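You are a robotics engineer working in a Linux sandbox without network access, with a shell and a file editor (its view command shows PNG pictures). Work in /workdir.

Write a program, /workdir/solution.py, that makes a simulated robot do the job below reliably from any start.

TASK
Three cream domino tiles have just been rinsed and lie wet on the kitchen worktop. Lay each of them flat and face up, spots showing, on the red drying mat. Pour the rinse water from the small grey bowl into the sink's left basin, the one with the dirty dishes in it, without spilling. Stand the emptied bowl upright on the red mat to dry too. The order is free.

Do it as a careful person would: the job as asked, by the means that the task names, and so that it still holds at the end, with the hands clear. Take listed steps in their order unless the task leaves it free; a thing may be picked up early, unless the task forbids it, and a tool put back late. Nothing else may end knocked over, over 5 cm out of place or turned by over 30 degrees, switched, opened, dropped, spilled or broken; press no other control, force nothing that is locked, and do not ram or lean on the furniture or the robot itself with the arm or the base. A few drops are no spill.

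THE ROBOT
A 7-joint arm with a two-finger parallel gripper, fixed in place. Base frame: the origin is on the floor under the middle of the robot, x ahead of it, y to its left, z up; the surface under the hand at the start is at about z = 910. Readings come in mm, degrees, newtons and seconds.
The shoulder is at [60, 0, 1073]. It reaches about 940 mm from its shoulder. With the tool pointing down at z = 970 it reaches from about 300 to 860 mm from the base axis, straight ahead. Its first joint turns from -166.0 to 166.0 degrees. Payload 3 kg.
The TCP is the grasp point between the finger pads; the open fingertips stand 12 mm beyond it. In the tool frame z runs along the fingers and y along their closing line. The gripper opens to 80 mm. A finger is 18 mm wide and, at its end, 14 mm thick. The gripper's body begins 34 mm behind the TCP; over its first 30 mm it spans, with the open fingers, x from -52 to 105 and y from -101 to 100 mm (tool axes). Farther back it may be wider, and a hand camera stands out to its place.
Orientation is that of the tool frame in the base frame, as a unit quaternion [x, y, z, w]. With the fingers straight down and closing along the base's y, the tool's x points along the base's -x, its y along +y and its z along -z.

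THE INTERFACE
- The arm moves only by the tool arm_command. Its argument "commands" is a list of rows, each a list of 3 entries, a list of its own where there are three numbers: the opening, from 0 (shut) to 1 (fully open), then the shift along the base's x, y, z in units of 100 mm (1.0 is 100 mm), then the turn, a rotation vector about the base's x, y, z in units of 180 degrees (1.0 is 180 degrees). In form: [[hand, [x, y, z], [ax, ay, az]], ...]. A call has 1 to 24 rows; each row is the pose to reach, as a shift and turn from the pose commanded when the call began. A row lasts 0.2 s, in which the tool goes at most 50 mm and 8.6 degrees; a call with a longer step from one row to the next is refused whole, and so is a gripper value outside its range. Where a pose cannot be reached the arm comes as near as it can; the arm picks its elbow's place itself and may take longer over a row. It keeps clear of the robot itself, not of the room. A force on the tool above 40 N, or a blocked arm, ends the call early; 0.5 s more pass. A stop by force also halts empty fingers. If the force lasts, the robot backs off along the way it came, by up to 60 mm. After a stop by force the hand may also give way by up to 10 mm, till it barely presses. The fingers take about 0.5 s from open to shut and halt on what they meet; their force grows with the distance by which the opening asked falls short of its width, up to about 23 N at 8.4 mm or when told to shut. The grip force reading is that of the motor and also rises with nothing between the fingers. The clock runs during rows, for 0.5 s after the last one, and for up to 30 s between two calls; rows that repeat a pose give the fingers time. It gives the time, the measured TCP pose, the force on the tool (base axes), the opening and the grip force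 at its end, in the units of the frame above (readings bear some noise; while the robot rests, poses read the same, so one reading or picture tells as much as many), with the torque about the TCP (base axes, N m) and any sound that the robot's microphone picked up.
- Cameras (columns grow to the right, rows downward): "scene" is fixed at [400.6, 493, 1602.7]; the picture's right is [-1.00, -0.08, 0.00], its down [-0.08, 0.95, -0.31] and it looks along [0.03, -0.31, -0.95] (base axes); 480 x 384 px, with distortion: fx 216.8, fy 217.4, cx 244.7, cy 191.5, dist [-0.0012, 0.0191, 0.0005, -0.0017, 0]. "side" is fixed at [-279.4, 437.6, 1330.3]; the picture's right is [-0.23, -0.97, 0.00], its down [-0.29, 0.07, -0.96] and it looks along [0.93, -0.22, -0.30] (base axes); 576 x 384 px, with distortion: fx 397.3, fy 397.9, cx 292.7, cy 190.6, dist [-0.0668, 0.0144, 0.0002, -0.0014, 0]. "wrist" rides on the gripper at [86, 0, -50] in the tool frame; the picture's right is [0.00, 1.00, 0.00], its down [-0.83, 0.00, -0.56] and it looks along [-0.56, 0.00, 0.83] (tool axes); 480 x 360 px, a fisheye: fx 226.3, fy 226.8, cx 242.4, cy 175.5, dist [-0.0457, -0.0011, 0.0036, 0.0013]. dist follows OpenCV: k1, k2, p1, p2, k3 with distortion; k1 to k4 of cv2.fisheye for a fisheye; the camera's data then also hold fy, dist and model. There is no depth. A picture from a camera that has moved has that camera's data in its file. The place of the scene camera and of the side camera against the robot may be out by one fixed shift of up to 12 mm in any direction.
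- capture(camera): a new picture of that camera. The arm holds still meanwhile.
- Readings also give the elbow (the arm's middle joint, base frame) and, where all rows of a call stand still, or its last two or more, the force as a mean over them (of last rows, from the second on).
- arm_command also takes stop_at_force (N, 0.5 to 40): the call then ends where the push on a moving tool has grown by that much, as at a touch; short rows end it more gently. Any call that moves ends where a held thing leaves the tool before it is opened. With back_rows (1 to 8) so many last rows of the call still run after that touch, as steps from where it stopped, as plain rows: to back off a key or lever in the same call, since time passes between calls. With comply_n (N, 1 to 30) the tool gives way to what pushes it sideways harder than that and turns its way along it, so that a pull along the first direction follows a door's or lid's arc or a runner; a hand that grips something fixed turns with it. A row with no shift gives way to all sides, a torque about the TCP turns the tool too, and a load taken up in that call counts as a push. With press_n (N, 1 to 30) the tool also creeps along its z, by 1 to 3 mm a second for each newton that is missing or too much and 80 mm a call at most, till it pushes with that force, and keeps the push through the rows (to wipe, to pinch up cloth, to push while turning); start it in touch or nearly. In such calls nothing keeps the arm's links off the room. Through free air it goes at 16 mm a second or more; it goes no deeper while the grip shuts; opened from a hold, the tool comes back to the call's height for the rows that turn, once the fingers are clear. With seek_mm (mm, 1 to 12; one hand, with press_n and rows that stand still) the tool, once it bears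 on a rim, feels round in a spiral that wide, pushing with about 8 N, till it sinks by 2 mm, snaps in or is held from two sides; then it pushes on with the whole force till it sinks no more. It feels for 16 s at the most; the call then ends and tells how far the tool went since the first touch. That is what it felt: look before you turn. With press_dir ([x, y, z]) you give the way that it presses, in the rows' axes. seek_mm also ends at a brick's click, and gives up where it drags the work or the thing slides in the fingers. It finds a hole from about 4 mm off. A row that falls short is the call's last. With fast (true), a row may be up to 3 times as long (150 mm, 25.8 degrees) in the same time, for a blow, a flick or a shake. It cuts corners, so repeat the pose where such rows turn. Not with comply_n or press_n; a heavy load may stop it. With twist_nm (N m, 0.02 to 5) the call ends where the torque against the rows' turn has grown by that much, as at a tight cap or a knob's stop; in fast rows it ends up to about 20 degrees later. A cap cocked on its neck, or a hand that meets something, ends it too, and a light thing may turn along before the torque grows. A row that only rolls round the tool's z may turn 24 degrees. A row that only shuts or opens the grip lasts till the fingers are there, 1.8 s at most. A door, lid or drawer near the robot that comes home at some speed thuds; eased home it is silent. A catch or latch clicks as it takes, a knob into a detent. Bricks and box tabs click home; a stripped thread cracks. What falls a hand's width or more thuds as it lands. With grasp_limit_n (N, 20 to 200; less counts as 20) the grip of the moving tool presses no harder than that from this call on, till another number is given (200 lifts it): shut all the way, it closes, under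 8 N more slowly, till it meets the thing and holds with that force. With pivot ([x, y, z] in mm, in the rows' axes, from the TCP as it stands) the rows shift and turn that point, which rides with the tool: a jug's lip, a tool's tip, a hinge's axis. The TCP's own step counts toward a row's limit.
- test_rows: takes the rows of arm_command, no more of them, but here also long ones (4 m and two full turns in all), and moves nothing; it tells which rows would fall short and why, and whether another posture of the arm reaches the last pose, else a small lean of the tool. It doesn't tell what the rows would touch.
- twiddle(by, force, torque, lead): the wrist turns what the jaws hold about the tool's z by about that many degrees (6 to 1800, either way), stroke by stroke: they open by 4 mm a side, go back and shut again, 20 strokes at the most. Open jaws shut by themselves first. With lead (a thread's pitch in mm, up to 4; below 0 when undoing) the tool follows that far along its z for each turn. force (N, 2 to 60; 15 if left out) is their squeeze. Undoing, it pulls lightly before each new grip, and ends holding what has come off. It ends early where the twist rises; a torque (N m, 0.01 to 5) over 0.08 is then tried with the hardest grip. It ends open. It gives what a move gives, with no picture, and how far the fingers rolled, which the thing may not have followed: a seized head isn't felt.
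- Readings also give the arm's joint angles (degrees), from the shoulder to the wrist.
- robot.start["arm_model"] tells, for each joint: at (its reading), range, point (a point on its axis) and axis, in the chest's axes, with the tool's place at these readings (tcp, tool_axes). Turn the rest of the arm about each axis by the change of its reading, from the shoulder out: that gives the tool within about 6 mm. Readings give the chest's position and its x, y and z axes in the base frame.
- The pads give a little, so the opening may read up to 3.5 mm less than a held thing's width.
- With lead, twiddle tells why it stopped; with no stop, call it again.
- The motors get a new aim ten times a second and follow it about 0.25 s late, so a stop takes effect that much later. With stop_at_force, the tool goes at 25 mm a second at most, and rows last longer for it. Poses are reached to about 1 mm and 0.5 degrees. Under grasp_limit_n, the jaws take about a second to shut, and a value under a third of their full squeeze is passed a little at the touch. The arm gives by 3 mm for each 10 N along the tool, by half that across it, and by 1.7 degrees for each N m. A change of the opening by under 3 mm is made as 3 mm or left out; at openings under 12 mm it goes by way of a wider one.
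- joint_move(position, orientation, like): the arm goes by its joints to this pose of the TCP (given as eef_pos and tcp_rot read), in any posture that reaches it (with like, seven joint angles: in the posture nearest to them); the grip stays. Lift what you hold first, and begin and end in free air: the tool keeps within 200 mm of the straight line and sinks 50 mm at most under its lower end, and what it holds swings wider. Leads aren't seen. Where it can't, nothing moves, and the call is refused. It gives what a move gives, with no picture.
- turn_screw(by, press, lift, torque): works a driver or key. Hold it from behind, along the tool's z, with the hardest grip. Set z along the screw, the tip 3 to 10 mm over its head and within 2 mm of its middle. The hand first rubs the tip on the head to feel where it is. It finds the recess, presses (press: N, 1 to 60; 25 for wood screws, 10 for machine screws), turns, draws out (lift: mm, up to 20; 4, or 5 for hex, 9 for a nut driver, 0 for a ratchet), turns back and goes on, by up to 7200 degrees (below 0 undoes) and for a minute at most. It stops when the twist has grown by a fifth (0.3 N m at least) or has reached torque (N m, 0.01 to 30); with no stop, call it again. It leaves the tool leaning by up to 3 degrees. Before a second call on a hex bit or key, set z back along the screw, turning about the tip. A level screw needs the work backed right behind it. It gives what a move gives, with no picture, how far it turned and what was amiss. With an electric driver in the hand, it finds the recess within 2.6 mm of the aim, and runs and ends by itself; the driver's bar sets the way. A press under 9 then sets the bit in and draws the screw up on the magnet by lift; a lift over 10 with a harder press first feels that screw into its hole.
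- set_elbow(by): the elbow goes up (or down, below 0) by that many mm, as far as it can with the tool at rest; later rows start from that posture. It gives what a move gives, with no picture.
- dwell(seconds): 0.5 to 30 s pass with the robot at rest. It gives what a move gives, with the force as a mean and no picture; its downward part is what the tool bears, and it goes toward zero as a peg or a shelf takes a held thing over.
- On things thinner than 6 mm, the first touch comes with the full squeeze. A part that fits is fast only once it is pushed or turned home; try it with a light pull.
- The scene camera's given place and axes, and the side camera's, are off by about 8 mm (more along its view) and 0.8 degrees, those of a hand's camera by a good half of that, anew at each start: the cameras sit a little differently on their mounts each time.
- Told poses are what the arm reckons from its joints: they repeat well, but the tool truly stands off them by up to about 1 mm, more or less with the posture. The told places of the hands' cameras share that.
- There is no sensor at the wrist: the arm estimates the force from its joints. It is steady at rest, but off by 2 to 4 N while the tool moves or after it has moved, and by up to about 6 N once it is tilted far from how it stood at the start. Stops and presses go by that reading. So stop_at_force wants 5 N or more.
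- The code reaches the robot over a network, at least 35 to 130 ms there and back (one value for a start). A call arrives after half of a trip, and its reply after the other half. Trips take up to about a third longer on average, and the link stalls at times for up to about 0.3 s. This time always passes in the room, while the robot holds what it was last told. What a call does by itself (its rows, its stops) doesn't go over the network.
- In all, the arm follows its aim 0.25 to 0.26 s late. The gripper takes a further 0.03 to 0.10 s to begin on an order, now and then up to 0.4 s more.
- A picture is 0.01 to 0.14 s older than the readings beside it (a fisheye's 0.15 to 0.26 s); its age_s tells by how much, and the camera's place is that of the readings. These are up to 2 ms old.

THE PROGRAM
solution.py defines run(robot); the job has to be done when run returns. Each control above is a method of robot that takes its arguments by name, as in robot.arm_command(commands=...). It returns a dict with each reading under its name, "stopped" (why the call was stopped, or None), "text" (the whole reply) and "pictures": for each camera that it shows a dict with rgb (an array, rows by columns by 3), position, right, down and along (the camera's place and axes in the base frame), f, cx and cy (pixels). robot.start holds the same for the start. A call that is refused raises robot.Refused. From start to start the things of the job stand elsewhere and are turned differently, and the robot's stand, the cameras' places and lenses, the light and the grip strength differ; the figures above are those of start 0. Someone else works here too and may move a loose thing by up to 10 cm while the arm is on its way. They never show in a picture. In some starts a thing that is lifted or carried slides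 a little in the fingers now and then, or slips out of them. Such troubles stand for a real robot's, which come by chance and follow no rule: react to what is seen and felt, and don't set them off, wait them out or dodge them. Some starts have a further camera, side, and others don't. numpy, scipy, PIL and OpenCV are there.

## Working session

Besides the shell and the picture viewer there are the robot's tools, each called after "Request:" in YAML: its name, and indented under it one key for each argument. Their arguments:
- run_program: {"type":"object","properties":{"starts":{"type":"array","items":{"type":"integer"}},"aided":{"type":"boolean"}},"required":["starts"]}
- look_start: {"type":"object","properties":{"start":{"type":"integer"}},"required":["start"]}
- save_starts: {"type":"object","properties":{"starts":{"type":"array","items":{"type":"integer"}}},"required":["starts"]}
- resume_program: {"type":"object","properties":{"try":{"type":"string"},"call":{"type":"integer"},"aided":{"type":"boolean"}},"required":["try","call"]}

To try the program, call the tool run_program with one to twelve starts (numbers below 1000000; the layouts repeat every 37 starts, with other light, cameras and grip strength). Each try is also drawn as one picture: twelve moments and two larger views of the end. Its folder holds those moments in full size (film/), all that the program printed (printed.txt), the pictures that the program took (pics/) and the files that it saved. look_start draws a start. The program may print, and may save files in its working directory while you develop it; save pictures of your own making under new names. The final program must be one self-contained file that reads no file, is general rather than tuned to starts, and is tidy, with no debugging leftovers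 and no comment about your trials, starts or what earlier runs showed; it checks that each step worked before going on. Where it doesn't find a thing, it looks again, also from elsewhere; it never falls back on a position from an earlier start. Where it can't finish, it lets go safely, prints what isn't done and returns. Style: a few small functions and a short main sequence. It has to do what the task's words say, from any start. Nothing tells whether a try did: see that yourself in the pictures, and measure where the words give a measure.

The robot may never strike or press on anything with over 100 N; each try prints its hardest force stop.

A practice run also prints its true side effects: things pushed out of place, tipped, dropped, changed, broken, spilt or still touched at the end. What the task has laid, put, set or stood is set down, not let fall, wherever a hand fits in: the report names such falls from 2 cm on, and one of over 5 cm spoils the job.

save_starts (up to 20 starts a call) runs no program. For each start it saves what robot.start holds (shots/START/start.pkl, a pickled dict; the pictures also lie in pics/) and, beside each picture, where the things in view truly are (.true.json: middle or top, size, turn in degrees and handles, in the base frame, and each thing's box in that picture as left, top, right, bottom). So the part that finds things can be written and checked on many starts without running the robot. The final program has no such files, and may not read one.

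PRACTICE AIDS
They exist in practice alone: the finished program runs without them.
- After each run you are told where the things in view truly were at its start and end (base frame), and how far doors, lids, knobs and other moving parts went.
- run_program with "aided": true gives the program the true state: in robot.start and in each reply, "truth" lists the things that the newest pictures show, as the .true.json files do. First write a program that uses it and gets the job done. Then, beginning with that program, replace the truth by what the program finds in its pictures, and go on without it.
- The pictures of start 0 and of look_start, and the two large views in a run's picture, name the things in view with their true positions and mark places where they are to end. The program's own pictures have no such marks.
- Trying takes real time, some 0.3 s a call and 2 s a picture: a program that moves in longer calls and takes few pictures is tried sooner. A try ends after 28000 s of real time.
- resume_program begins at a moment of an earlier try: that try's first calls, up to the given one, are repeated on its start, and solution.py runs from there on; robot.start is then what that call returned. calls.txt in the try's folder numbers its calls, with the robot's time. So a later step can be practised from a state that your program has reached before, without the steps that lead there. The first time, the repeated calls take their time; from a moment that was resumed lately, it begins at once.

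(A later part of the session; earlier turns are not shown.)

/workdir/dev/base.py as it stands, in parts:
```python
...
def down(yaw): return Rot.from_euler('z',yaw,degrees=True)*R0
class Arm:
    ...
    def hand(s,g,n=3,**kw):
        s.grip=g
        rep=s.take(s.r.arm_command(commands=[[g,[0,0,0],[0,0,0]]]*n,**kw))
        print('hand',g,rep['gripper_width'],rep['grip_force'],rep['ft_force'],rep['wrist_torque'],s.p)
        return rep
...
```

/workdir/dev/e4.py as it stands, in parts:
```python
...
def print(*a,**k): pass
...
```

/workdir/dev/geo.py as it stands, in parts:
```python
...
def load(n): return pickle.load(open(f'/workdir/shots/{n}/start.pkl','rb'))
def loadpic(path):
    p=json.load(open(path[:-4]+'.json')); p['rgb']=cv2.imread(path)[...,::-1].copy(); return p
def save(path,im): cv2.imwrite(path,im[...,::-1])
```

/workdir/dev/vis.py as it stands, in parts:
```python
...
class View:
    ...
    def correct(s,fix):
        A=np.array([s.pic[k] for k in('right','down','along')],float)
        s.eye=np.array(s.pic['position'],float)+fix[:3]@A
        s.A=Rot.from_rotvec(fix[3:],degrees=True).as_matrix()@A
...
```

View /tmp/a.png

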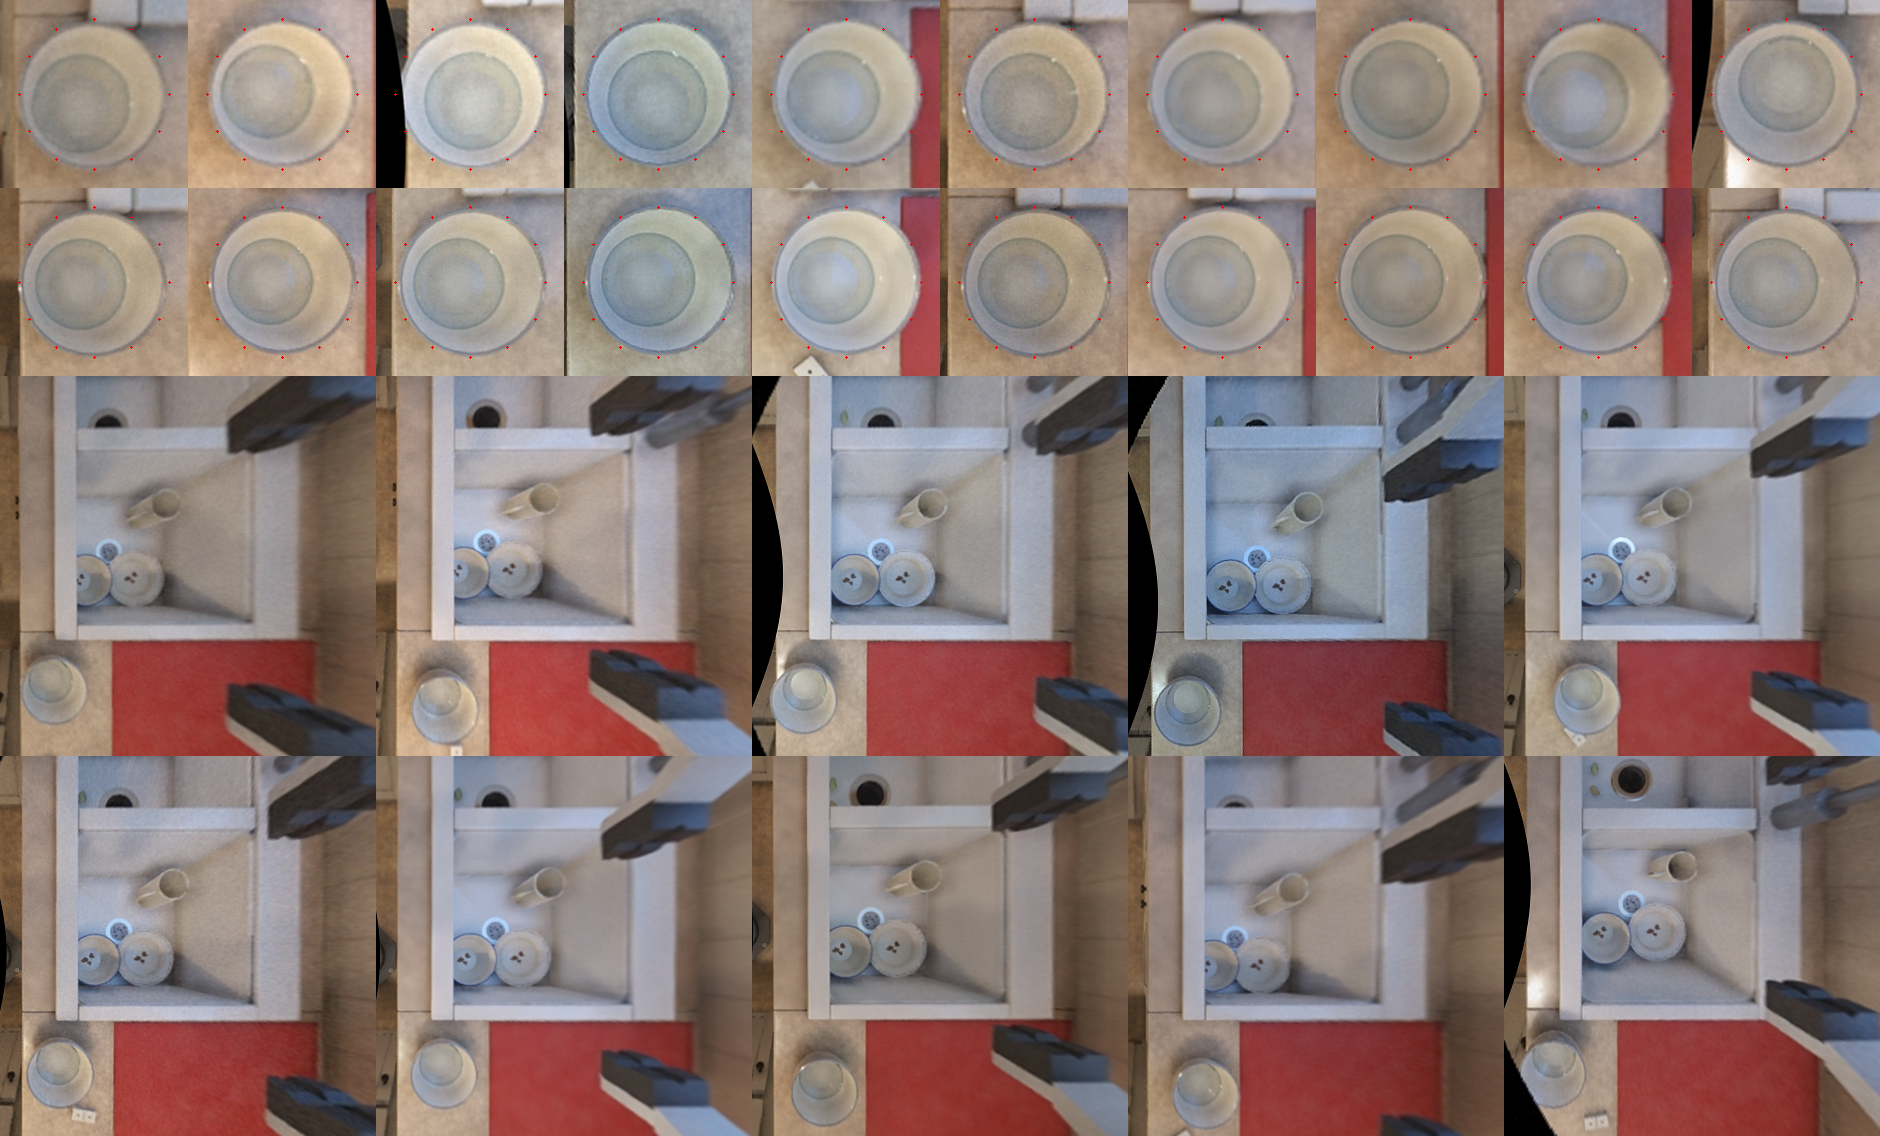

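```bash
cd /workdir/dev
cat > see.py <<'E'
"""Dominoes onto the drying mat; rinse water into the left basin; bowl onto the mat."""
import itertools
from collections import namedtuple

import cv2
import numpy as np
from scipy.optimize import least_squares, minimize
from scipy.spatial.transform import Rotation

# Sizes of the things, in mm.
WORKTOP = 910.0
MAT_TOP = WORKTOP + 4
SINK_TOP = WORKTOP + 12
BASIN_FROM_CORNER = np.array([218.0, -206.0])  # middle of the left basin from the sink's front left corner
TILE_LONG, TILE_WIDE, TILE_THICK = 48.0, 24.0, 8.0
RIM_RADIUS, RIM_HEIGHT = 57.5, 52.0

UP = np.array([0.0, 0.0, 1.0])
Tile = namedtuple("Tile", "xy yaw edge spots")


def turn(axis, degrees):
    return Rotation.from_euler(axis, degrees, degrees=True)


def heading(degrees):
    return np.array([np.cos(np.radians(degrees)), np.sin(np.radians(degrees))])


def grid(middle, half, step):
    """Places (x, y) on a square raster; columns run along x and rows along y."""
    ticks = np.arange(-(half // step), half // step + 1) * step
    return np.dstack(np.meshgrid(ticks, ticks)) + np.asarray(middle, float)


def at(xy, z):
    xy = np.asarray(xy, float)
    return np.concatenate([xy, np.full(xy.shape[:-1] + (1,), float(z))], -1)


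def blur(image, sigma):
    return cv2.GaussianBlur(image, (0, 0), sigma)


# ---------------------------------------------------------------- the hand camera

class View:
    """A picture of the hand camera, in log brightness, with its projection."""

    def __init__(self, picture, opening, mount):
        self.picture, self.opening = picture, opening
        self.image = np.log(picture["rgb"].astype(np.float32) + 20)
        self.remount(mount)

    def remount(self, mount):
        """Correct the camera's stated place and axes by a shift (mm) and a turn (degrees)."""
        axes = np.array([self.picture[k] for k in ("right", "down", "along")], float)
        self.eye = np.array(self.picture["position"], float) + mount[:3] @ axes
        self.axes = Rotation.from_rotvec(mount[3:], degrees=True).as_matrix() @ axes

    def project(self, points):
        """Pixels of the points, and whether each is in the picture and not behind the hand."""
        p, q = self.picture, (points - self.eye) @ self.axes.T
        off = np.hypot(q[..., 0], q[..., 1]) + 1e-9
        angle = np.arctan2(off, q[..., 2])
        flat = q[..., :2] * (angle * np.polyval([*p["dist"][::-1], 1], angle ** 2) / off)[..., None]
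        pixels = (flat * [p["f"], p["fy"]] + [p["cx"], p["cy"]]).astype(np.float32)
        between_fingers = np.abs(flat[..., 0]) < self.opening / 210 - 0.06
        seen = (angle < 1.05) & (flat[..., 1] < np.where(between_fingers, 0.58, 0.21))
        return pixels, seen & (pixels > 1).all(-1) & (pixels[..., 0] < self.image.shape[1] - 2)

    def sample(self, points):
        pixels, seen = self.project(points)
        return cv2.remap(self.image, pixels, None, cv2.INTER_CUBIC, borderMode=cv2.BORDER_REPLICATE), seen

    def near(self, xy, slant):
        """Whether places on the worktop lie within so many camera heights of the camera's foot."""
        return np.linalg.norm(xy - self.eye[:2], axis=-1) < slant * (self.eye[2] - WORKTOP)


def match_patches(first, second, both, half=14):
    """Pairs of raster places (column, row) at which two maps show the same patch."""
    both = cv2.erode(both.astype(np.uint8), np.ones((2 * half + 9,) * 2), borderValue=0)
    pairs = []
    for row, col in np.argwhere(both[2 * half:-2 * half:12, 2 * half:-2 * half:12]) * 12 + 2 * half:
        patch = cv2.getRectSubPix(first, (2 * half + 1,) * 2, (float(col), float(row)))
        around = cv2.getRectSubPix(second, (4 * half + 1,) * 2, (float(col), float(row)))
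        fit = cv2.matchTemplate(around, patch, cv2.TM_CCOEFF_NORMED)
        _, best, _, (u, v) = cv2.minMaxLoc(fit)
        rival = cv2.circle(fit.copy(), (u, v), 4, -1, -1).max()
        if best > max(0.6, rival + 0.12) and 0 < min(u, v) and max(u, v) < 2 * half:
            fine = [(a - c) / (2 * (a + c - 2 * b) - 1e-9) for a, b, c in (fit[v, u - 1:u + 2], fit[v - 1:v + 2, u])]
            pairs.append([[col, row], [col + u + fine[0] - half, row + v + fine[1] - half]])
    return np.array(pairs)


def calibrate(views, step=2.0):
    """The correction of the camera's mount under which the views agree about the worktop."""
    places = grid(np.mean([v.eye[:2] for v in views], 0), 560, step)
    maps, rays = [], []
    for view in views:
        image, seen = view.sample(at(places, WORKTOP))
        grey = image.mean(2)
        maps.append((view, blur(grey, 1) - blur(grey, 6), seen & view.near(places, 1.5)))
    for (a, map_a, seen_a), (b, map_b, seen_b) in itertools.combinations(maps, 2):
        pairs = match_patches(map_a, map_b, seen_a & seen_b)
        if len(pairs):
            points = at(places[0, 0] + step * pairs, WORKTOP)
            rays.append([(v, (points[:, k] - v.eye) @ v.axes.T) for k, v in enumerate((a, b))])

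    def landing(view, own):
        ray = own @ view.axes
        return view.eye[:2] + ray[:, :2] * (WORKTOP - view.eye[2]) / ray[:, 2:]

    def misfit(mount):
        for view in views:
            view.remount(mount)
        gaps = [(landing(*a) - landing(*b)).ravel() for a, b in rays]
        return np.concatenate(gaps + [mount / [6, 6, 6, 0.6, 0.6, 0.6]])

    mount = np.zeros(6)
    for scale in (5, 1):
        mount = least_squares(misfit, mount, loss="cauchy", f_scale=scale).x
    misfit(mount)
    return mount


def mosaic(views, places, z):
    """Red-to-blue and red-to-green tints on a level plane, each place from the steepest view of it."""
    tint, best = np.zeros(places.shape[:2] + (2,), np.float32), np.full(places.shape[:2], np.inf)
    for view in views:
        image, seen = view.sample(at(places, z))
        slant = np.linalg.norm(places - view.eye[:2], axis=2) / (view.eye[2] - z)
        better = seen & (slant < best)
        tint[better], best[better] = (image[..., :1] - image[..., :0:-1])[better], slant[better]
    tint[np.isinf(best)] = np.nan
    return tint[..., 0], tint[..., 1]


# ---------------------------------------------------------------- finding things

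class Mat(namedtuple("Mat", "middle half yaw")):
    """The mat's rectangle; its first axis is the one nearer to the robot's x."""

    def place(self, local):
        return self.middle + local[0] * heading(self.yaw) + local[1] * heading(self.yaw + 90)

    def margin(self, xy):
        """How far inside the mat's edge a place lies (below 0: outside)."""
        return min(self.half[k] - abs((xy - self.middle) @ heading(self.yaw + 90 * k)) for k in (0, 1))

    def floor(self, xy):
        return MAT_TOP if self.margin(xy) > 0 else WORKTOP


def find_mat(views):
    places = grid([500, 250], 700, 2.0)
    red = (mosaic(views, places, MAT_TOP)[1] > 0.55).astype(np.uint8)
    _, labels, stats, _ = cv2.connectedComponentsWithStats(cv2.morphologyEx(red, cv2.MORPH_OPEN, np.ones((7, 7))))
    if len(stats) < 2:
        return None
    points = places[labels == 1 + np.argmax(stats[1:, cv2.CC_STAT_AREA])].astype(np.float32)
    middle, size, yaw = cv2.minAreaRect(points)
    quarters = round(yaw / 90)
    size = np.array(size[::-1] if quarters % 2 else size)
    whole = size.min() > 280 and 4 * len(points) > 0.7 * size.prod()
    return Mat(np.array(middle), size / 2, yaw - 90 * quarters) if whole else None


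def find_basin(views, yaw):
    """Middle of the left basin, from the corner at which the sink's white frame meets the worktop."""
    step, along, across = 3.0, heading(yaw), heading(yaw + 90)
    places = grid([0, 0], 600, step) @ [along, across] + [550, 0]
    warm = mosaic(views, places, SINK_TOP)[0]
    warm = np.minimum(warm, np.nanpercentile(warm, 50))
    rise = 5
    front = np.nan_to_num(np.roll(warm, rise // 2, 1) - np.roll(warm, -rise // 2, 1)).clip(-0.1, 0.1)
    left = np.nan_to_num(np.roll(warm, -rise // 2, 0) - np.roll(warm, rise // 2, 0)).clip(-0.1, 0.1)
    length = int(380 / step)
    front = cv2.blur(front, (3, length), anchor=(1, length - 1))
    left = cv2.blur(left, (length, 3), anchor=(0, 1))
    score = np.sqrt(front.clip(0) * left.clip(0))
    _, best, _, (col, row) = cv2.minMaxLoc(score)
    return (places[row, col] + BASIN_FROM_CORNER @ [along, across]), best


def tile_frame(places, yaw):
    return places @ heading(yaw), places @ heading(yaw + 90)


def edge_filters(places, yaw):
    """One filter for each side of a tile: the strip just inside it less the strip just outside."""
    u, v = tile_frame(places, yaw)
    sides = [(s * u - TILE_LONG / 2, abs(v) < TILE_WIDE / 2 - 1) for s in (1, -1)]
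    sides += [(s * v - TILE_WIDE / 2, abs(u) < TILE_LONG / 2 - 1) for s in (1, -1)]
    for depth, span in sides:
        inner, outer = (span * np.exp(-(depth - d) ** 2 / 4) for d in (-2.5, 2.5))
        yield (inner / inner.sum() - outer / outer.sum()).astype(np.float32)


def domino_faces():
    """Places on a tile's face, and the pattern of bar and spots there for each pair of numbers."""
    face = grid([0, 0], 22, 1.0)[12:-12]
    rising, falling = [(-1, -1), (1, 1)], [(-1, 1), (1, -1)]
    halves = [[(0, 0)], rising, falling, rising + [(0, 0)], falling + [(0, 0)], rising + falling,
              rising + falling + [(0, 0)], rising + falling + [(0, -1), (0, 1)]]
    patterns = []
    for pair in itertools.product(halves, repeat=2):
        dark = 0.6 * np.exp(-face[..., 0] ** 2 / 2)
        for side, spots in zip((-12, 12), pair):
            for spot in spots:
                dark = dark + np.exp(-((face - 6 * np.array(spot) - [side, 0]) ** 2).sum(2) / 5)
        dark = (dark - blur(dark, 4)).ravel()
        patterns.append((dark - dark.mean()) / np.linalg.norm(dark - dark.mean()))
    return face, np.array(patterns)


FACE, FACE_PATTERNS = domino_faces()


def spots_score(view, pose, z):
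    """How well (up to 1) a domino's face at pose (x, y, yaw) explains the picture."""
    image, _ = view.sample(at(pose[:2] + FACE @ [heading(pose[2]), heading(pose[2] + 90)], z))
    grey = image.mean(2)
    dark = (blur(grey, 4) - grey).ravel()
    return (FACE_PATTERNS @ dark).max() / np.hypot(np.linalg.norm(dark - dark.mean()), 0.15)


def climb(score, start, steps):
    """The best pose near `start`, and its score."""
    simplex = np.vstack([start, start + np.diag(steps)])
    found = minimize(lambda pose: -score(pose), start, method="Nelder-Mead",
                     options={"initial_simplex": simplex, "xatol": 0.2, "fatol": 0.002})
    return found.x, -found.fun


def find_tiles(view, mat, middle, half, step=1.5):
    """Bright rectangles of a tile's size, each with a score for its outline and one for its spots."""
    places, z = grid(middle, half, step), WORKTOP + TILE_THICK + 2
    image, seen = view.sample(at(places, z))
    plain = cv2.morphologyEx(image[..., 1:].mean(2), cv2.MORPH_CLOSE, np.ones((3, 3)))
    yaws = np.arange(0, 180, 10)
    scores = []
    for yaw in yaws:
        sides = np.sort([cv2.filter2D(plain, -1, k) for k in edge_filters(grid([0, 0], 32, step), yaw)], 0)
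        scores.append(np.minimum(sides[0] + 0.5 * sides[1], 0.25) + 0.05 * sides.sum(0))
    edge = np.max(scores, 0) * (seen & view.near(places, 2.2))
    peaks = np.argwhere((edge > 0.05) & (edge == cv2.dilate(edge, np.ones((15, 15)))))
    tiles = []
    for row, col in sorted(peaks, key=lambda p: -edge[p[0], p[1]])[:15]:
        xy, yaw = places[row, col], yaws[np.argmax([s[row, col] for s in scores])]
        top = mat.floor(xy) + TILE_THICK
        xy = view.eye[:2] + (xy - view.eye[:2]) * (view.eye[2] - top) / (view.eye[2] - z)
        rough = max((np.append(p, yaw) for p in grid(xy, 4, 2.0).reshape(-1, 2)),
                    key=lambda pose: spots_score(view, pose, top))
        pose, spots = climb(lambda pose: spots_score(view, pose, top), rough, [1.5, 1.5, 4])
        tiles.append(Tile(pose[:2], pose[2], edge[row, col], spots) if spots > 0.5 else Tile(xy, yaw, edge[row, col], spots))
    return tiles
E
cat > t_t.py <<'E'
from see import *
import pickle,glob,time
for d in sorted(glob.glob('../runs/005_*')):
    log=pickle.load(open(d+'/log.pkl','rb')); t=time.time()
    vs=[View(l['pic'],80,np.zeros(6)) for l in log[:5]]; fix=calibrate(vs)
    M=np.array([t for t in log[1]['truth'] if t['name']=='drying mat'][0]['centre'][:2])
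    mat=find_mat(vs); b,sc=find_basin(vs,mat.yaw)
    print(d[-7:],'mat',(mat.middle-M).round(),mat.half.round(),round(mat.yaw,1),'basin',(b-M).round(),round(sc,3),round(time.time()-t,1))
    Ds=np.array(list({tuple(t['centre'][:2]) for l in log for t in l['truth'] if t['name']=='domino'}))
    good={i:[] for i in range(3)}; bad=[]
    for k,l in enumerate(log[:8]):
        v=View(l['pic'],80 if k<5 else 48,fix)
        for T in find_tiles(v,mat,*(([430,550],400) if k<5 else (l['p'][:2],150))):
            e=np.linalg.norm(Ds-T.xy,axis=1)
            if e.min()<14: good[e.argmin()].append(f"{k}:{T.edge:.2f}/{T.spots:.2f}/{e.min():.0f}")
            elif T.spots>0.4 or T.edge>0.15: bad.append(f"{k}:{(T.xy-M).round()}{T.edge:.2f}/{T.spots:.2f}")
    for i in good: print('   ',' '.join(good[i]))
    print('    bad',bad,round(time.time()-t,1))
E
python3 t_t.py
```

```text
_start1 mat [-4. -2.] [208. 164.] 0.0 basin [-110. -380.] 0.1 1.3
    0:0.12/0.18/11 1:0.17/0.47/2 3:0.22/0.71/2 4:0.17/0.48/1 7:0.30/0.90/2
    0:0.19/0.31/9 1:0.29/0.75/1 2:0.29/0.86/2 3:0.30/0.90/1 4:0.29/0.85/1 5:0.31/0.90/2 6:0.31/0.91/1
    0:0.21/0.57/5 1:0.29/0.90/1 2:0.30/0.91/1 3:0.25/0.91/1 4:0.25/0.86/1 5:0.23/0.39/1 6:0.17/0.88/3
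    bad ['0:[-442.  -30.]0.16/0.28', '0:[-394. -138.]0.15/0.30', '0:[-327.   86.]0.06/0.45', '1:[-490.  -67.]0.08/0.41', '2:[-583.  165.]0.15/0.54', '2:[-206.  180.]0.08/0.52', '2:[-281.  178.]0.08/0.59', '3:[-387.  119.]0.18/0.34', '3:[-385.  138.]0.17/0.07', '4:[-582.  634.]0.16/0.02', '4:[-282.  180.]0.09/0.54', '4:[-160.  175.]0.08/0.40', '4:[-343.  120.]0.06/0.53', '4:[-124.  175.]0.06/0.41', '5:[-469.  -49.]0.24/0.11', '5:[-491.  127.]0.10/0.40', '6:[-309.  188.]0.13/0.53', '6:[-364.  110.]0.11/0.60', '6:[-367.  122.]0.10/0.42', '7:[-131.  357.]0.15/0.20', '7:[  4. 178.]0.10/0.41', '7:[-183.  188.]0.10/0.53', '7:[-125.  233.]0.07/0.50', '7:[-102.  193.]0.06/0.55'] 8.5
start10 mat [-6. -1.] [206. 161.] 0.0 basin [-110. -382.] 0.1 1.2
    0:0.13/0.10/4 1:0.16/0.45/3 3:0.25/0.70/3 4:0.16/0.49/3 7:0.30/0.89/3
    0:0.19/0.39/0 1:0.30/0.69/2 2:0.30/0.86/1 3:0.31/0.87/1 4:0.29/0.82/2 5:0.22/0.88/0 6:0.31/0.91/1 7:0.31/0.90/3
    0:0.25/0.65/1 1:0.29/0.89/2 2:0.30/0.92/1 3:0.30/0.92/1 4:0.27/0.81/1 5:0.29/0.92/1 7:0.29/0.91/2
    bad ['0:[-435. -111.]0.09/0.44', '1:[-467. -126.]0.08/0.53', '1:[-490. -121.]0.08/0.44', '2:[-629.  150.]0.15/0.39', '2:[-281.  179.]0.08/0.59', '3:[-673.   79.]0.21/0.32', '3:[-686.   78.]0.20/0.33', '3:[-505.  126.]0.17/0.17', '3:[-536.  126.]0.17/0.17', '3:[-731.   51.]0.16/0.48', '3:[-521.  113.]0.16/0.27', '3:[-384.   87.]0.15/0.08', '4:[-74. 187.]0.10/0.50', '4:[-159.  173.]0.08/0.49', '4:[-125.  172.]0.08/0.42', '4:[ 30. 172.]0.08/0.41', '4:[-283.  179.]0.07/0.54', '5:[-273.  173.]0.07/0.45', '5:[-280.   43.]0.07/0.60', '6:[-306.  212.]0.07/0.41', '6:[-287.  103.]0.07/0.41', '7:[-76. 186.]0.12/0.49', '7:[-75. 171.]0.08/0.47', '7:[-281.   53.]0.07/0.43'] 8.3
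start11 mat [-1.  1.] [207. 165.] 0.0 basin [-106. -380.] 0.099 1.3
    1:0.28/0.75/2 2:0.26/0.87/0 3:0.27/0.88/1 4:0.26/0.85/2 7:0.30/0.89/1
    0:0.09/0.36/13 1:0.30/0.90/1 2:0.30/0.92/1 3:0.30/0.92/1 4:0.30/0.93/2 5:0.31/0.91/2 6:0.31/0.91/2 7:0.31/0.91/2
    0:0.28/0.68/6 1:0.29/0.91/1 2:0.29/0.92/1 3:0.12/0.28/6 4:0.26/0.92/2 5:0.21/0.32/2 6:0.30/0.87/2
    bad ['0:[-381. -148.]0.28/0.23', '1:[-386.  155.]0.09/0.40', '1:[-150.  173.]0.09/0.46', '1:[-185.  180.]0.08/0.55', '2:[-282.  181.]0.08/0.65', '3:[ 96. 181.]0.20/0.27', '3:[-486.  129.]0.17/0.31', '4:[117. 186.]0.19/0.28', '4:[138. 184.]0.18/0.23', '4:[ 92. 186.]0.17/0.24', '4:[160. 186.]0.17/0.24', '4:[163. 331.]0.09/0.41', '4:[ 50. 187.]0.08/0.51', '5:[-460.  127.]0.25/0.35', '5:[-460.  112.]0.18/0.27', '6:[-307.  213.]0.05/0.41', '7:[-155.  192.]0.11/0.50', '7:[-202.  192.]0.11/0.50', '7:[-207.  192.]0.09/0.53', '7:[-184.  314.]0.08/0.42', '7:[-100.  454.]0.07/0.41', '7:[-143.  198.]0.06/0.53', '7:[-282.  171.]0.06/0.44'] 8.3
start14 mat [-1. -2.] [207. 164.] 0.0 basin [-109. -384.] 0.1 1.2
    0:0.31/0.68/3 1:0.31/0.90/1 2:0.31/0.89/2 3:0.29/0.89/1 4:0.32/0.90/1 5:0.31/0.91/1 6:0.31/0.90/1
    2:0.30/0.89/4 3:0.27/0.76/3 4:0.30/0.90/1 7:0.31/0.90/1
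    0:0.30/0.77/3 1:0.30/0.90/1 2:0.30/0.87/1 3:0.22/0.89/0 4:0.30/0.89/1 5:0.17/0.86/1 6:0.30/0.86/1
    bad ['0:[-383.  -74.]0.26/0.32', '0:[-151.  157.]0.09/0.41', '1:[130. 178.]0.23/0.31', '1:[150. 176.]0.21/0.31', '1:[ 97. 176.]0.20/0.26', '1:[-380.  155.]0.16/0.16', '1:[-140.  468.]0.12/0.43', '1:[-316.  158.]0.10/0.41', '1:[-75. 170.]0.10/0.44', '2:[-185.  481.]0.13/0.41', '2:[-139.  470.]0.12/0.43', '2:[-142.  331.]0.10/0.43', '2:[-73. 173.]0.10/0.44', '3:[-486.  151.]0.18/0.23', '3:[-634.  128.]0.16/0.41', '3:[-485.  -75.]0.16/0.32', '3:[160. 333.]0.15/0.21', '3:[-307.  156.]0.14/0.69', '3:[-280.  180.]0.12/0.63', '4:[121. 184.]0.24/0.26', '4:[ 98. 184.]0.19/0.34', '4:[-634.  610.]0.16/0.32', '4:[ 58. 178.]0.11/0.43', '4:[-317.  165.]0.11/0.50', '4:[-329.  154.]0.10/0.46', '5:[-381.  160.]0.17/0.23', '6:[-311.  160.]0.15/0.42', '6:[-336.  188.]0.14/0.60', '7:[-390.  408.]0.16/0.31', '7:[-384.  452.]0.06/0.70'] 8.5
start15 mat [-3. -2.] [205. 162.] 0.0 basin [-108. -383.] 0.1 1.2
    0:0.28/0.62/1 1:0.30/0.85/1 2:0.30/0.90/1 3:0.31/0.90/1 4:0.30/0.93/1 6:0.31/0.92/1 7:0.31/0.91/1
    0:0.13/0.53/1 1:0.30/0.91/1 2:0.29/0.93/1 3:0.31/0.89/1 4:0.29/0.93/1 5:0.31/0.92/1
    1:0.30/0.82/1 2:0.30/0.93/1 3:0.30/0.90/2 4:0.30/0.92/1 6:0.31/0.93/1 7:0.31/0.91/1
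    bad ['0:[-427.  -24.]0.15/0.32', '0:[-232. -115.]0.09/0.42', '0:[-416.  -83.]0.08/0.40', '1:[-463. -109.]0.18/0.30', '1:[-451.  -77.]0.09/0.44', '2:[-612.  644.]0.15/0.35', '2:[-313.    3.]0.09/0.61', '2:[-517.  155.]0.08/0.57', '3:[104. 302.]0.21/0.14', '3:[ 86. 178.]0.15/0.29', '3:[-505.  128.]0.15/0.26', '3:[-502.  101.]0.12/0.43', '4:[107. 297.]0.17/0.12', '4:[ 88. 181.]0.17/0.21', '4:[-157.  174.]0.10/0.40', '5:[-158.  175.]0.18/0.16', '6:[-317.  169.]0.16/0.02', '7:[-263.  212.]0.07/0.41'] 8.8
start19 mat [-1.  1.] [207. 165.] -0.0 basin [-108. -377.] 0.096 1.3
    0:0.30/0.74/1 1:0.30/0.92/1 2:0.27/0.92/2 3:0.31/0.89/0 4:0.20/0.88/2 5:0.31/0.90/2
    0:0.28/0.63/1 1:0.31/0.90/1 2:0.30/0.92/2 3:0.31/0.91/1 4:0.31/0.94/1 6:0.31/0.91/1
    0:0.18/0.35/4 1:0.25/0.59/1 3:0.30/0.79/3 4:0.25/0.59/2 7:0.31/0.91/1
    bad ['0:[-430.  -26.]0.16/0.22', '0:[-386. -138.]0.16/0.13', '1:[-439.  133.]0.08/0.43', '1:[-235.   25.]0.08/0.47', '2:[-617.  642.]0.19/0.37', '2:[-561.  162.]0.12/0.50', '2:[-144.  470.]0.09/0.41', '2:[-151.  174.]0.09/0.41', '2:[-514.  156.]0.08/0.56', '3:[108. 297.]0.24/0.17', '3:[-502.  132.]0.17/0.35', '3:[-375.  -64.]0.14/0.42', '3:[-692.   70.]0.12/0.42', '4:[110. 306.]0.19/0.08', '4:[ 89. 187.]0.18/0.22', '4:[-247.   30.]0.09/0.54', '4:[ 33. 178.]0.08/0.40', '5:[-419.  120.]0.20/0.20', '5:[-383.   90.]0.18/0.10', '5:[-246.   24.]0.07/0.43', '5:[-295.   12.]0.06/0.42', '6:[-191.  175.]0.08/0.48', '6:[-307.  213.]0.07/0.40', '6:[-155.  175.]0.07/0.48', '7:[-162.  173.]0.15/0.37', '7:[-245.  188.]0.07/0.54', '7:[ 13. 176.]0.06/0.45', '7:[-60. 188.]0.06/0.60'] 9.0
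_start4 mat [-3. -1.] [207. 163.] 0.0 basin [-108. -383.] 0.099 1.2
    1:0.25/0.75/2 2:0.25/0.91/2 3:0.25/0.80/2 4:0.29/0.94/2 6:0.18/0.66/2 7:0.24/0.38/3
    0:0.23/0.45/3 1:0.30/0.84/2 2:0.30/0.90/2 3:0.30/0.90/2 4:0.30/0.93/2 5:0.30/0.92/2 6:0.31/0.94/2
    0:0.09/0.33/9 1:0.32/0.90/1 2:0.31/0.92/1 3:0.31/0.87/2 4:0.30/0.94/1 5:0.33/0.92/1 6:0.33/0.92/1
    bad ['0:[-430.  -20.]0.15/0.27', '1:[-446.  -76.]0.11/0.44', '2:[-41. 171.]0.18/0.27', '2:[-621.  644.]0.17/0.33', '2:[-89. 186.]0.12/0.57', '3:[104. 308.]0.19/0.12', '4:[ 89. 183.]0.17/0.19', '4:[104. 181.]0.15/0.19', '4:[-390.  164.]0.13/0.51', '4:[ 50. 176.]0.08/0.47', '5:[-349.  292.]0.24/0.29', '5:[-283.  228.]0.11/0.67', '5:[-399.   94.]0.09/0.42', '5:[-282.  179.]0.08/0.54', '5:[-373.  285.]0.07/0.49', '5:[-485.  144.]0.07/0.40', '6:[-353.  300.]0.13/0.67', '6:[-347.  187.]0.13/0.61', '6:[-154.  174.]0.09/0.49'] 8.4
_start6 mat [ 2. -0.] [210. 165.] -0.4 basin [-111. -379.] 0.1 1.2
    0:0.29/0.60/2 1:0.30/0.87/1 2:0.30/0.85/4 3:0.31/0.92/2 4:0.30/0.91/1 5:0.31/0.91/1 6:0.32/0.89/0
    0:0.23/0.52/3 1:0.31/0.77/1 2:0.30/0.87/4 3:0.31/0.89/2 4:0.30/0.92/1 5:0.31/0.93/1 6:0.31/0.93/1
    2:0.30/0.81/4 3:0.22/0.50/2 4:0.29/0.92/1 7:0.31/0.92/2
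    bad ['0:[-427.  -43.]0.16/0.30', '0:[-270.  143.]0.10/0.49', '2:[-242.  508.]0.18/0.06', '3:[106. 300.]0.22/0.11', '3:[106. 268.]0.20/0.08', '3:[-520.  125.]0.19/0.22', '3:[-657.   73.]0.19/0.25', '3:[-489.  125.]0.17/0.24', '3:[-527. -182.]0.16/0.22', '3:[-509.   81.]0.15/0.26', '3:[-616.  140.]0.14/0.41', '4:[ 89. 184.]0.20/0.24', '4:[-648.  169.]0.12/0.43', '4:[-529.  161.]0.12/0.41', '4:[-157.  173.]0.09/0.41', '5:[-359.  158.]0.18/0.08', '5:[-232.  142.]0.15/0.49', '6:[-316.  171.]0.16/0.07', '6:[-281.  181.]0.11/0.63', '6:[-308.  214.]0.07/0.42', '6:[-269.  126.]0.06/0.56', '6:[-283.  239.]0.05/0.40'] 8.2
_start7 mat [-6. -2.] [206. 162.] 0.0 basin [-110. -384.] 0.1 1.2
    0:0.25/0.71/3 1:0.29/0.93/1 2:0.25/0.91/2 3:0.30/0.92/2 4:0.23/0.87/1 5:0.27/0.93/2 6:0.16/0.54/2
    1:0.22/0.73/2 2:0.26/0.90/2 3:0.26/0.88/1 4:0.28/0.91/1 7:0.30/0.92/1
    0:0.24/0.47/6 1:0.30/0.86/2 2:0.30/0.91/2 3:0.31/0.93/2 4:0.30/0.90/2 5:0.31/0.92/3 6:0.31/0.93/2 7:0.22/0.93/1
    bad ['0:[-442.  -68.]0.07/0.41', '1:[-282.  178.]0.08/0.50', '1:[-323.   56.]0.08/0.40', '1:[-237.   -8.]0.08/0.42', '2:[-623.  658.]0.20/0.03', '2:[-519.  170.]0.16/0.25', '2:[-211.  181.]0.09/0.54', '3:[-378.  160.]0.21/0.12', '3:[-450.   10.]0.17/0.25', '4:[-192.  185.]0.08/0.54', '4:[-282.  179.]0.07/0.56', '4:[-85. 175.]0.07/0.48', '5:[-489.  -74.]0.29/0.21', '5:[-283.  227.]0.12/0.64', '6:[-295.  173.]0.16/0.38', '6:[-312.  185.]0.11/0.54', '7:[-405.  336.]0.08/0.60'] 8.2
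_start9 mat [-5. -1.] [205. 161.] 0.0 basin [-109. -377.] 0.097 1.2
    0:0.25/0.74/2 1:0.30/0.92/2 2:0.30/0.90/1 2:0.15/0.35/14 3:0.27/0.91/1 4:0.30/0.89/2 4:0.14/0.33/13 5:0.30/0.89/0
    2:0.29/0.74/1 3:0.18/0.43/5 4:0.29/0.78/4 7:0.30/0.92/1
    1:0.29/0.73/3 2:0.30/0.81/2 3:0.27/0.73/2 4:0.29/0.86/4 6:0.30/0.89/1
    bad ['0:[-246. -298.]0.19/0.22', '0:[ 91. 171.]0.16/0.08', '0:[-234.   46.]0.12/0.46', '1:[-102. -185.]0.19/0.19', '1:[ -70. -185.]0.19/0.13', '1:[-256. -235.]0.19/0.33', '1:[-191. -185.]0.17/0.17', '1:[-172. -183.]0.17/0.12', '1:[-386.  -17.]0.16/0.17', '1:[ -49. -185.]0.16/0.14', '1:[  46. -182.]0.15/0.12', '1:[-164. -232.]0.13/0.41', '2:[ -95. -181.]0.19/0.13', '2:[104. 180.]0.18/0.18', '2:[ 90. 177.]0.18/0.18', '2:[-118. -180.]0.18/0.15', '2:[-169. -184.]0.16/0.17', '2:[-576.   80.]0.16/0.23', '2:[-565.  127.]0.15/0.25', '3:[-636.   32.]0.28/0.29', '3:[115. 173.]0.20/0.16', '3:[139. 170.]0.20/0.20', '3:[ 96. 173.]0.19/0.21', '3:[-486.   76.]0.19/0.30', '3:[-494.   37.]0.17/0.28', '3:[-514.   46.]0.16/0.33', '3:[-612.   52.]0.15/0.37', '3:[-541.   62.]0.12/0.47', '4:[-157.  381.]0.24/0.31', '4:[-145.  396.]0.21/0.23', '4:[136. 179.]0.20/0.19', '4:[ 83. 181.]0.19/0.16', '4:[107. 179.]0.18/0.18', '4:[-598.  105.]0.14/0.48', '5:[-283.  177.]0.13/0.47', '5:[-296.  188.]0.10/0.40', '5:[-269.  191.]0.10/0.63', '6:[-344.  186.]0.12/0.62', '6:[-172.  173.]0.06/0.47'] 8.3
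```

```bash
cd /workdir/dev; cat > seeb.py <<'E'
from see import *
LEAN = 15.0
BOWL_GRIP = np.array([0.0, -53.5, -16.0])  # grasp point from the middle of the rim
def pointing_down(yaw): return turn("z", yaw) * turn("y", 180)

def rim_score(view, middles, tilts):
    """For each pose of the rim circle: how clearly a thin band runs along it in the picture."""
    angles = np.linspace(0, 2 * np.pi, 90, endpoint=False)
    circle = np.stack([np.cos(angles), np.sin(angles), 0 * angles], 1)
    axes = np.swapaxes(tilts.as_matrix().reshape(-1, 3, 3), 1, 2)
    points = np.reshape(middles, (-1, 1, 3)) + RIM_RADIUS * circle @ axes
    aside = np.cross(np.cross(UP, circle) @ axes, points - view.eye)
    aside *= 3.2 / np.linalg.norm(aside, axis=2, keepdims=True)
    band, seen = view.sample(points)
    steps = [cv2.blur(view.sample(points + s * aside)[0] - band, (3, 1)) for s in (1, -1)]
    one, other = (np.linalg.norm(step, axis=2) for step in steps)
    ridge = np.minimum(np.minimum(one, other), 0.15) + 0.25 * np.minimum(one + other, 0.4)
    return (ridge * seen).sum(1) / np.maximum(seen.sum(1), 55)

def find_bowl(view, mat, middle, half, step=1.5):
    places, z = grid(middle, half + 70, step), WORKTOP + RIM_HEIGHT + 2
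    image, seen = view.sample(at(places, z))
    red = blur(image[..., 0], 0.8)
    gx, gy = cv2.Sobel(red, -1, 1, 0) / 8, cv2.Sobel(red, -1, 0, 1) / 8
    weight = seen / (np.hypot(gx, gy) + 0.015)
    offsets = grid([0, 0], 66, step); radius = np.linalg.norm(offsets, axis=2) + 1e-9
    ring = np.exp(-(radius - RIM_RADIUS + 2) ** 2 / 4) ; ring /= ring.sum()
    votes = -sum(cv2.filter2D((g * weight).astype(np.float32), -1, (ring * offsets[..., k] / radius).astype(np.float32), borderType=cv2.BORDER_CONSTANT) for k, g in enumerate((gx, gy)))
    _, best, _, (col, row) = cv2.minMaxLoc(votes)
    xy = places[row, col]; top = mat.floor(xy) + RIM_HEIGHT
    xy = view.eye[:2] + (xy - view.eye[:2]) * (view.eye[2] - top) / (view.eye[2] - z)
    second = cv2.circle(votes.copy(), (col,row), 12, 0, -1).max()
    xy2, sc = climb(lambda p: rim_score(view, at(p, top), Rotation.identity())[0], xy, [1.5, 1.5])
    return xy, best, second, xy2, sc

def held_poses(p, R, slips):
    """slips: rows of (slide mm, sag, pivot, swivel degrees)"""
    slips = np.reshape(slips, (-1, 4))
    grip = (turn("x", LEAN) * pointing_down(0)).inv()
    tilts = R * Rotation.from_rotvec(slips[:, 1:], degrees=True) * grip
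    return p + R.apply(UP) * slips[:, :1] - tilts.apply(BOWL_GRIP), tilts

def bowl_in_hand(view, p, R):
    slips = np.array(list(itertools.product(range(-4, 28, 2), range(-12, 13, 3), range(-18, 19, 3), (-8, 0, 8))), float)
    def score(s):
        s = np.reshape(s, (-1, 4))
        return rim_score(view, *held_poses(p, R, s)) - 2e-5 * (s[:, 1:] ** 2).sum(1)
    rough = slips[np.argsort(-score(slips))[:5]]
    return max((climb(lambda s: score(s)[0], s, [1.5, 2, 2, 4]) for s in rough), key=lambda f: f[1])
E
cat > t_b2.py <<'E'
from seeb import *
import pickle,glob,time
for d in sorted(glob.glob('../runs/005_*')):
    log=pickle.load(open(d+'/log.pkl','rb')); t=time.time()
    vs=[View(l['pic'],80,np.zeros(6)) for l in log[:5]]; fix=calibrate(vs)
    B=np.array([t for t in log[1]['truth'] if t['name']=='small bowl'][0]['centre'][:2])
    mat=find_mat(vs); o=d[-7:]
    for k in (0,1,2,3,4,8):
        xy,b,s,xy2,sc=find_bowl(View(log[k]['pic'],80,fix),mat,[450,300],450)
        o+=f" | {np.linalg.norm(xy-B):.0f} {b:.2f} {s:.2f} {np.linalg.norm(xy2-B):.1f} {sc:.2f}"
    print(o)
E
python3 t_b2.py
cat > t_h.py <<'E'
from seeb import *
import geo,glob,time,sys
def toolpose(p):
    A=np.array([p['right'],p['down'],p['along']]); C=np.array([[0,1,0],[-.8278,0,-.5611],[-.5611,0,.8278]])
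    R=Rotation.from_matrix(A.T@C); return np.array(p['position'])-R.apply([86.4,0.7,-50.2]),R
vs=[View(geo.loadpic(f'../runs/002_start0/pics/{n}_wrist.png'),80,np.zeros(6)) for n in ('000','002','004','010','022','028','034')]
fix=calibrate(vs); print(fix.round(1))
ims=[]
for n in ('006','009','011','014','021','028','034','037','044','057','065','067'):
    pic=geo.loadpic(f'../runs/003_start0/pics/{n}_wrist.png'); v=View(pic,32 if n<'010' else 4,fix); p,R=toolpose(pic); t=time.time()
    s,sc=bowl_in_hand(v,p,R); print(n,s.round(1),round(sc,3),round(time.time()-t,1))
    m,T=held_poses(p,R,s); a=np.linspace(0,6.28,60); uv,seen=v.project(m+T[0].apply(57.5*np.stack([np.cos(a),np.sin(a),0*a],1)))
    im=pic['rgb'].copy()
    for q,k in zip(uv,seen): cv2.circle(im,tuple(int(round(x)) for x in q),1,(255,0,0) if k else (0,0,255),-1)
    ims.append(im[80:330,200:])
geo.save('/tmp/a.png',np.vstack([np.hstack(ims[:6]),np.hstack(ims[6:])]))
E
python3 t_h.py
```

```text
_start1 | 5 0.52 0.33 2.9 0.21 | 2 0.64 0.30 1.8 0.23 | 364 0.31 0.28 365.1 0.07 | 345 0.27 0.26 348.2 0.10 | 525 0.39 0.30 528.1 0.17 | 1 0.57 0.29 1.5 0.24
start10 | 3 0.53 0.32 2.1 0.23 | 2 0.66 0.32 1.1 0.24 | 2 0.54 0.31 1.5 0.24 | 116 0.31 0.28 117.0 0.10 | 485 0.32 0.27 491.3 0.14 | 3 0.48 0.31 1.8 0.23
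start11 | 6 0.59 0.30 4.3 0.24 | 3 0.65 0.34 3.9 0.23 | 645 0.35 0.24 645.8 0.12 | 528 0.31 0.28 528.2 0.15 | 526 0.43 0.31 529.8 0.16 | 2 0.59 0.30 1.4 0.24
start14 | 3 0.60 0.28 2.3 0.24 | 3 0.65 0.30 0.7 0.24 | 142 0.28 0.26 143.0 0.11 | 294 0.30 0.28 291.8 0.12 | 506 0.34 0.27 506.0 0.16 | 3 0.67 0.27 2.9 0.25
start15 | 3 0.53 0.31 0.7 0.23 | 2 0.69 0.26 0.4 0.25 | 1 0.34 0.29 1.9 0.24 | 484 0.31 0.28 486.4 0.15 | 483 0.43 0.29 486.7 0.16 | 2 0.68 0.27 0.4 0.25
start19 | 2 0.59 0.29 2.2 0.24 | 2 0.66 0.30 2.6 0.25 | 363 0.27 0.26 364.4 0.08 | 190 0.26 0.26 190.7 0.07 | 525 0.42 0.31 525.5 0.16 | 2 0.66 0.28 2.4 0.25
_start4 | 3 0.55 0.33 1.0 0.22 | 1 0.68 0.29 1.1 0.24 | 632 0.33 0.28 631.8 0.10 | 172 0.30 0.30 174.1 0.10 | 509 0.43 0.33 511.7 0.15 | 3 0.66 0.32 0.4 0.24
_start6 | 4 0.50 0.33 3.0 0.24 | 2 0.69 0.28 0.7 0.24 | 3 0.42 0.30 1.5 0.24 | 2 0.39 0.34 1.7 0.25 | 484 0.35 0.32 487.0 0.15 | 3 0.69 0.30 0.5 0.25
_start7 | 3 0.50 0.32 1.8 0.23 | 2 0.52 0.29 2.1 0.23 | 2 0.35 0.31 2.7 0.24 | 387 0.29 0.28 387.9 0.12 | 464 0.37 0.26 465.5 0.17 | 1 0.66 0.25 1.1 0.25
_start9 | 5 0.36 0.33 2.1 0.21 | 1 0.69 0.31 1.0 0.25 | 1 0.53 0.40 1.7 0.24 | 1 0.67 0.39 1.1 0.24 | 129 0.29 0.26 131.3 0.08 | 1 0.44 0.30 0.7 0.25
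[-12.   -4.5  -3.8   0.7  -0.7   0.1]
006 [ 8.2 12.  12.  -7.8] 0.132 0.3
009 [14.2 -5.8  6.4 -7.7] 0.159 0.2
011 [ 2.7  0.1  0.7 -9.8] 0.155 0.2
014 [ 4.2 -0.1  0.6 -6.9] 0.152 0.2
021 [26.1 -0.1  4.5 -8.6] 0.191 0.2
028 [26.2 -0.2  5.3 -7.8] 0.195 0.2
034 [ 26.6  -0.8   9.9 -11.2] 0.187 0.2
037 [ 26.8   0.7   3.8 -10.8] 0.211 0.2
044 [ 24.9   1.4   2.2 -10.5] 0.201 0.2
057 [ 25.4  -3.1   3.1 -10.4] 0.196 0.3
065 [ 23.4   0.3  10.4 -13.8] 0.206 0.3
067 [ 24.5  -2.6   7.1 -10.8] 0.198 0.3
```

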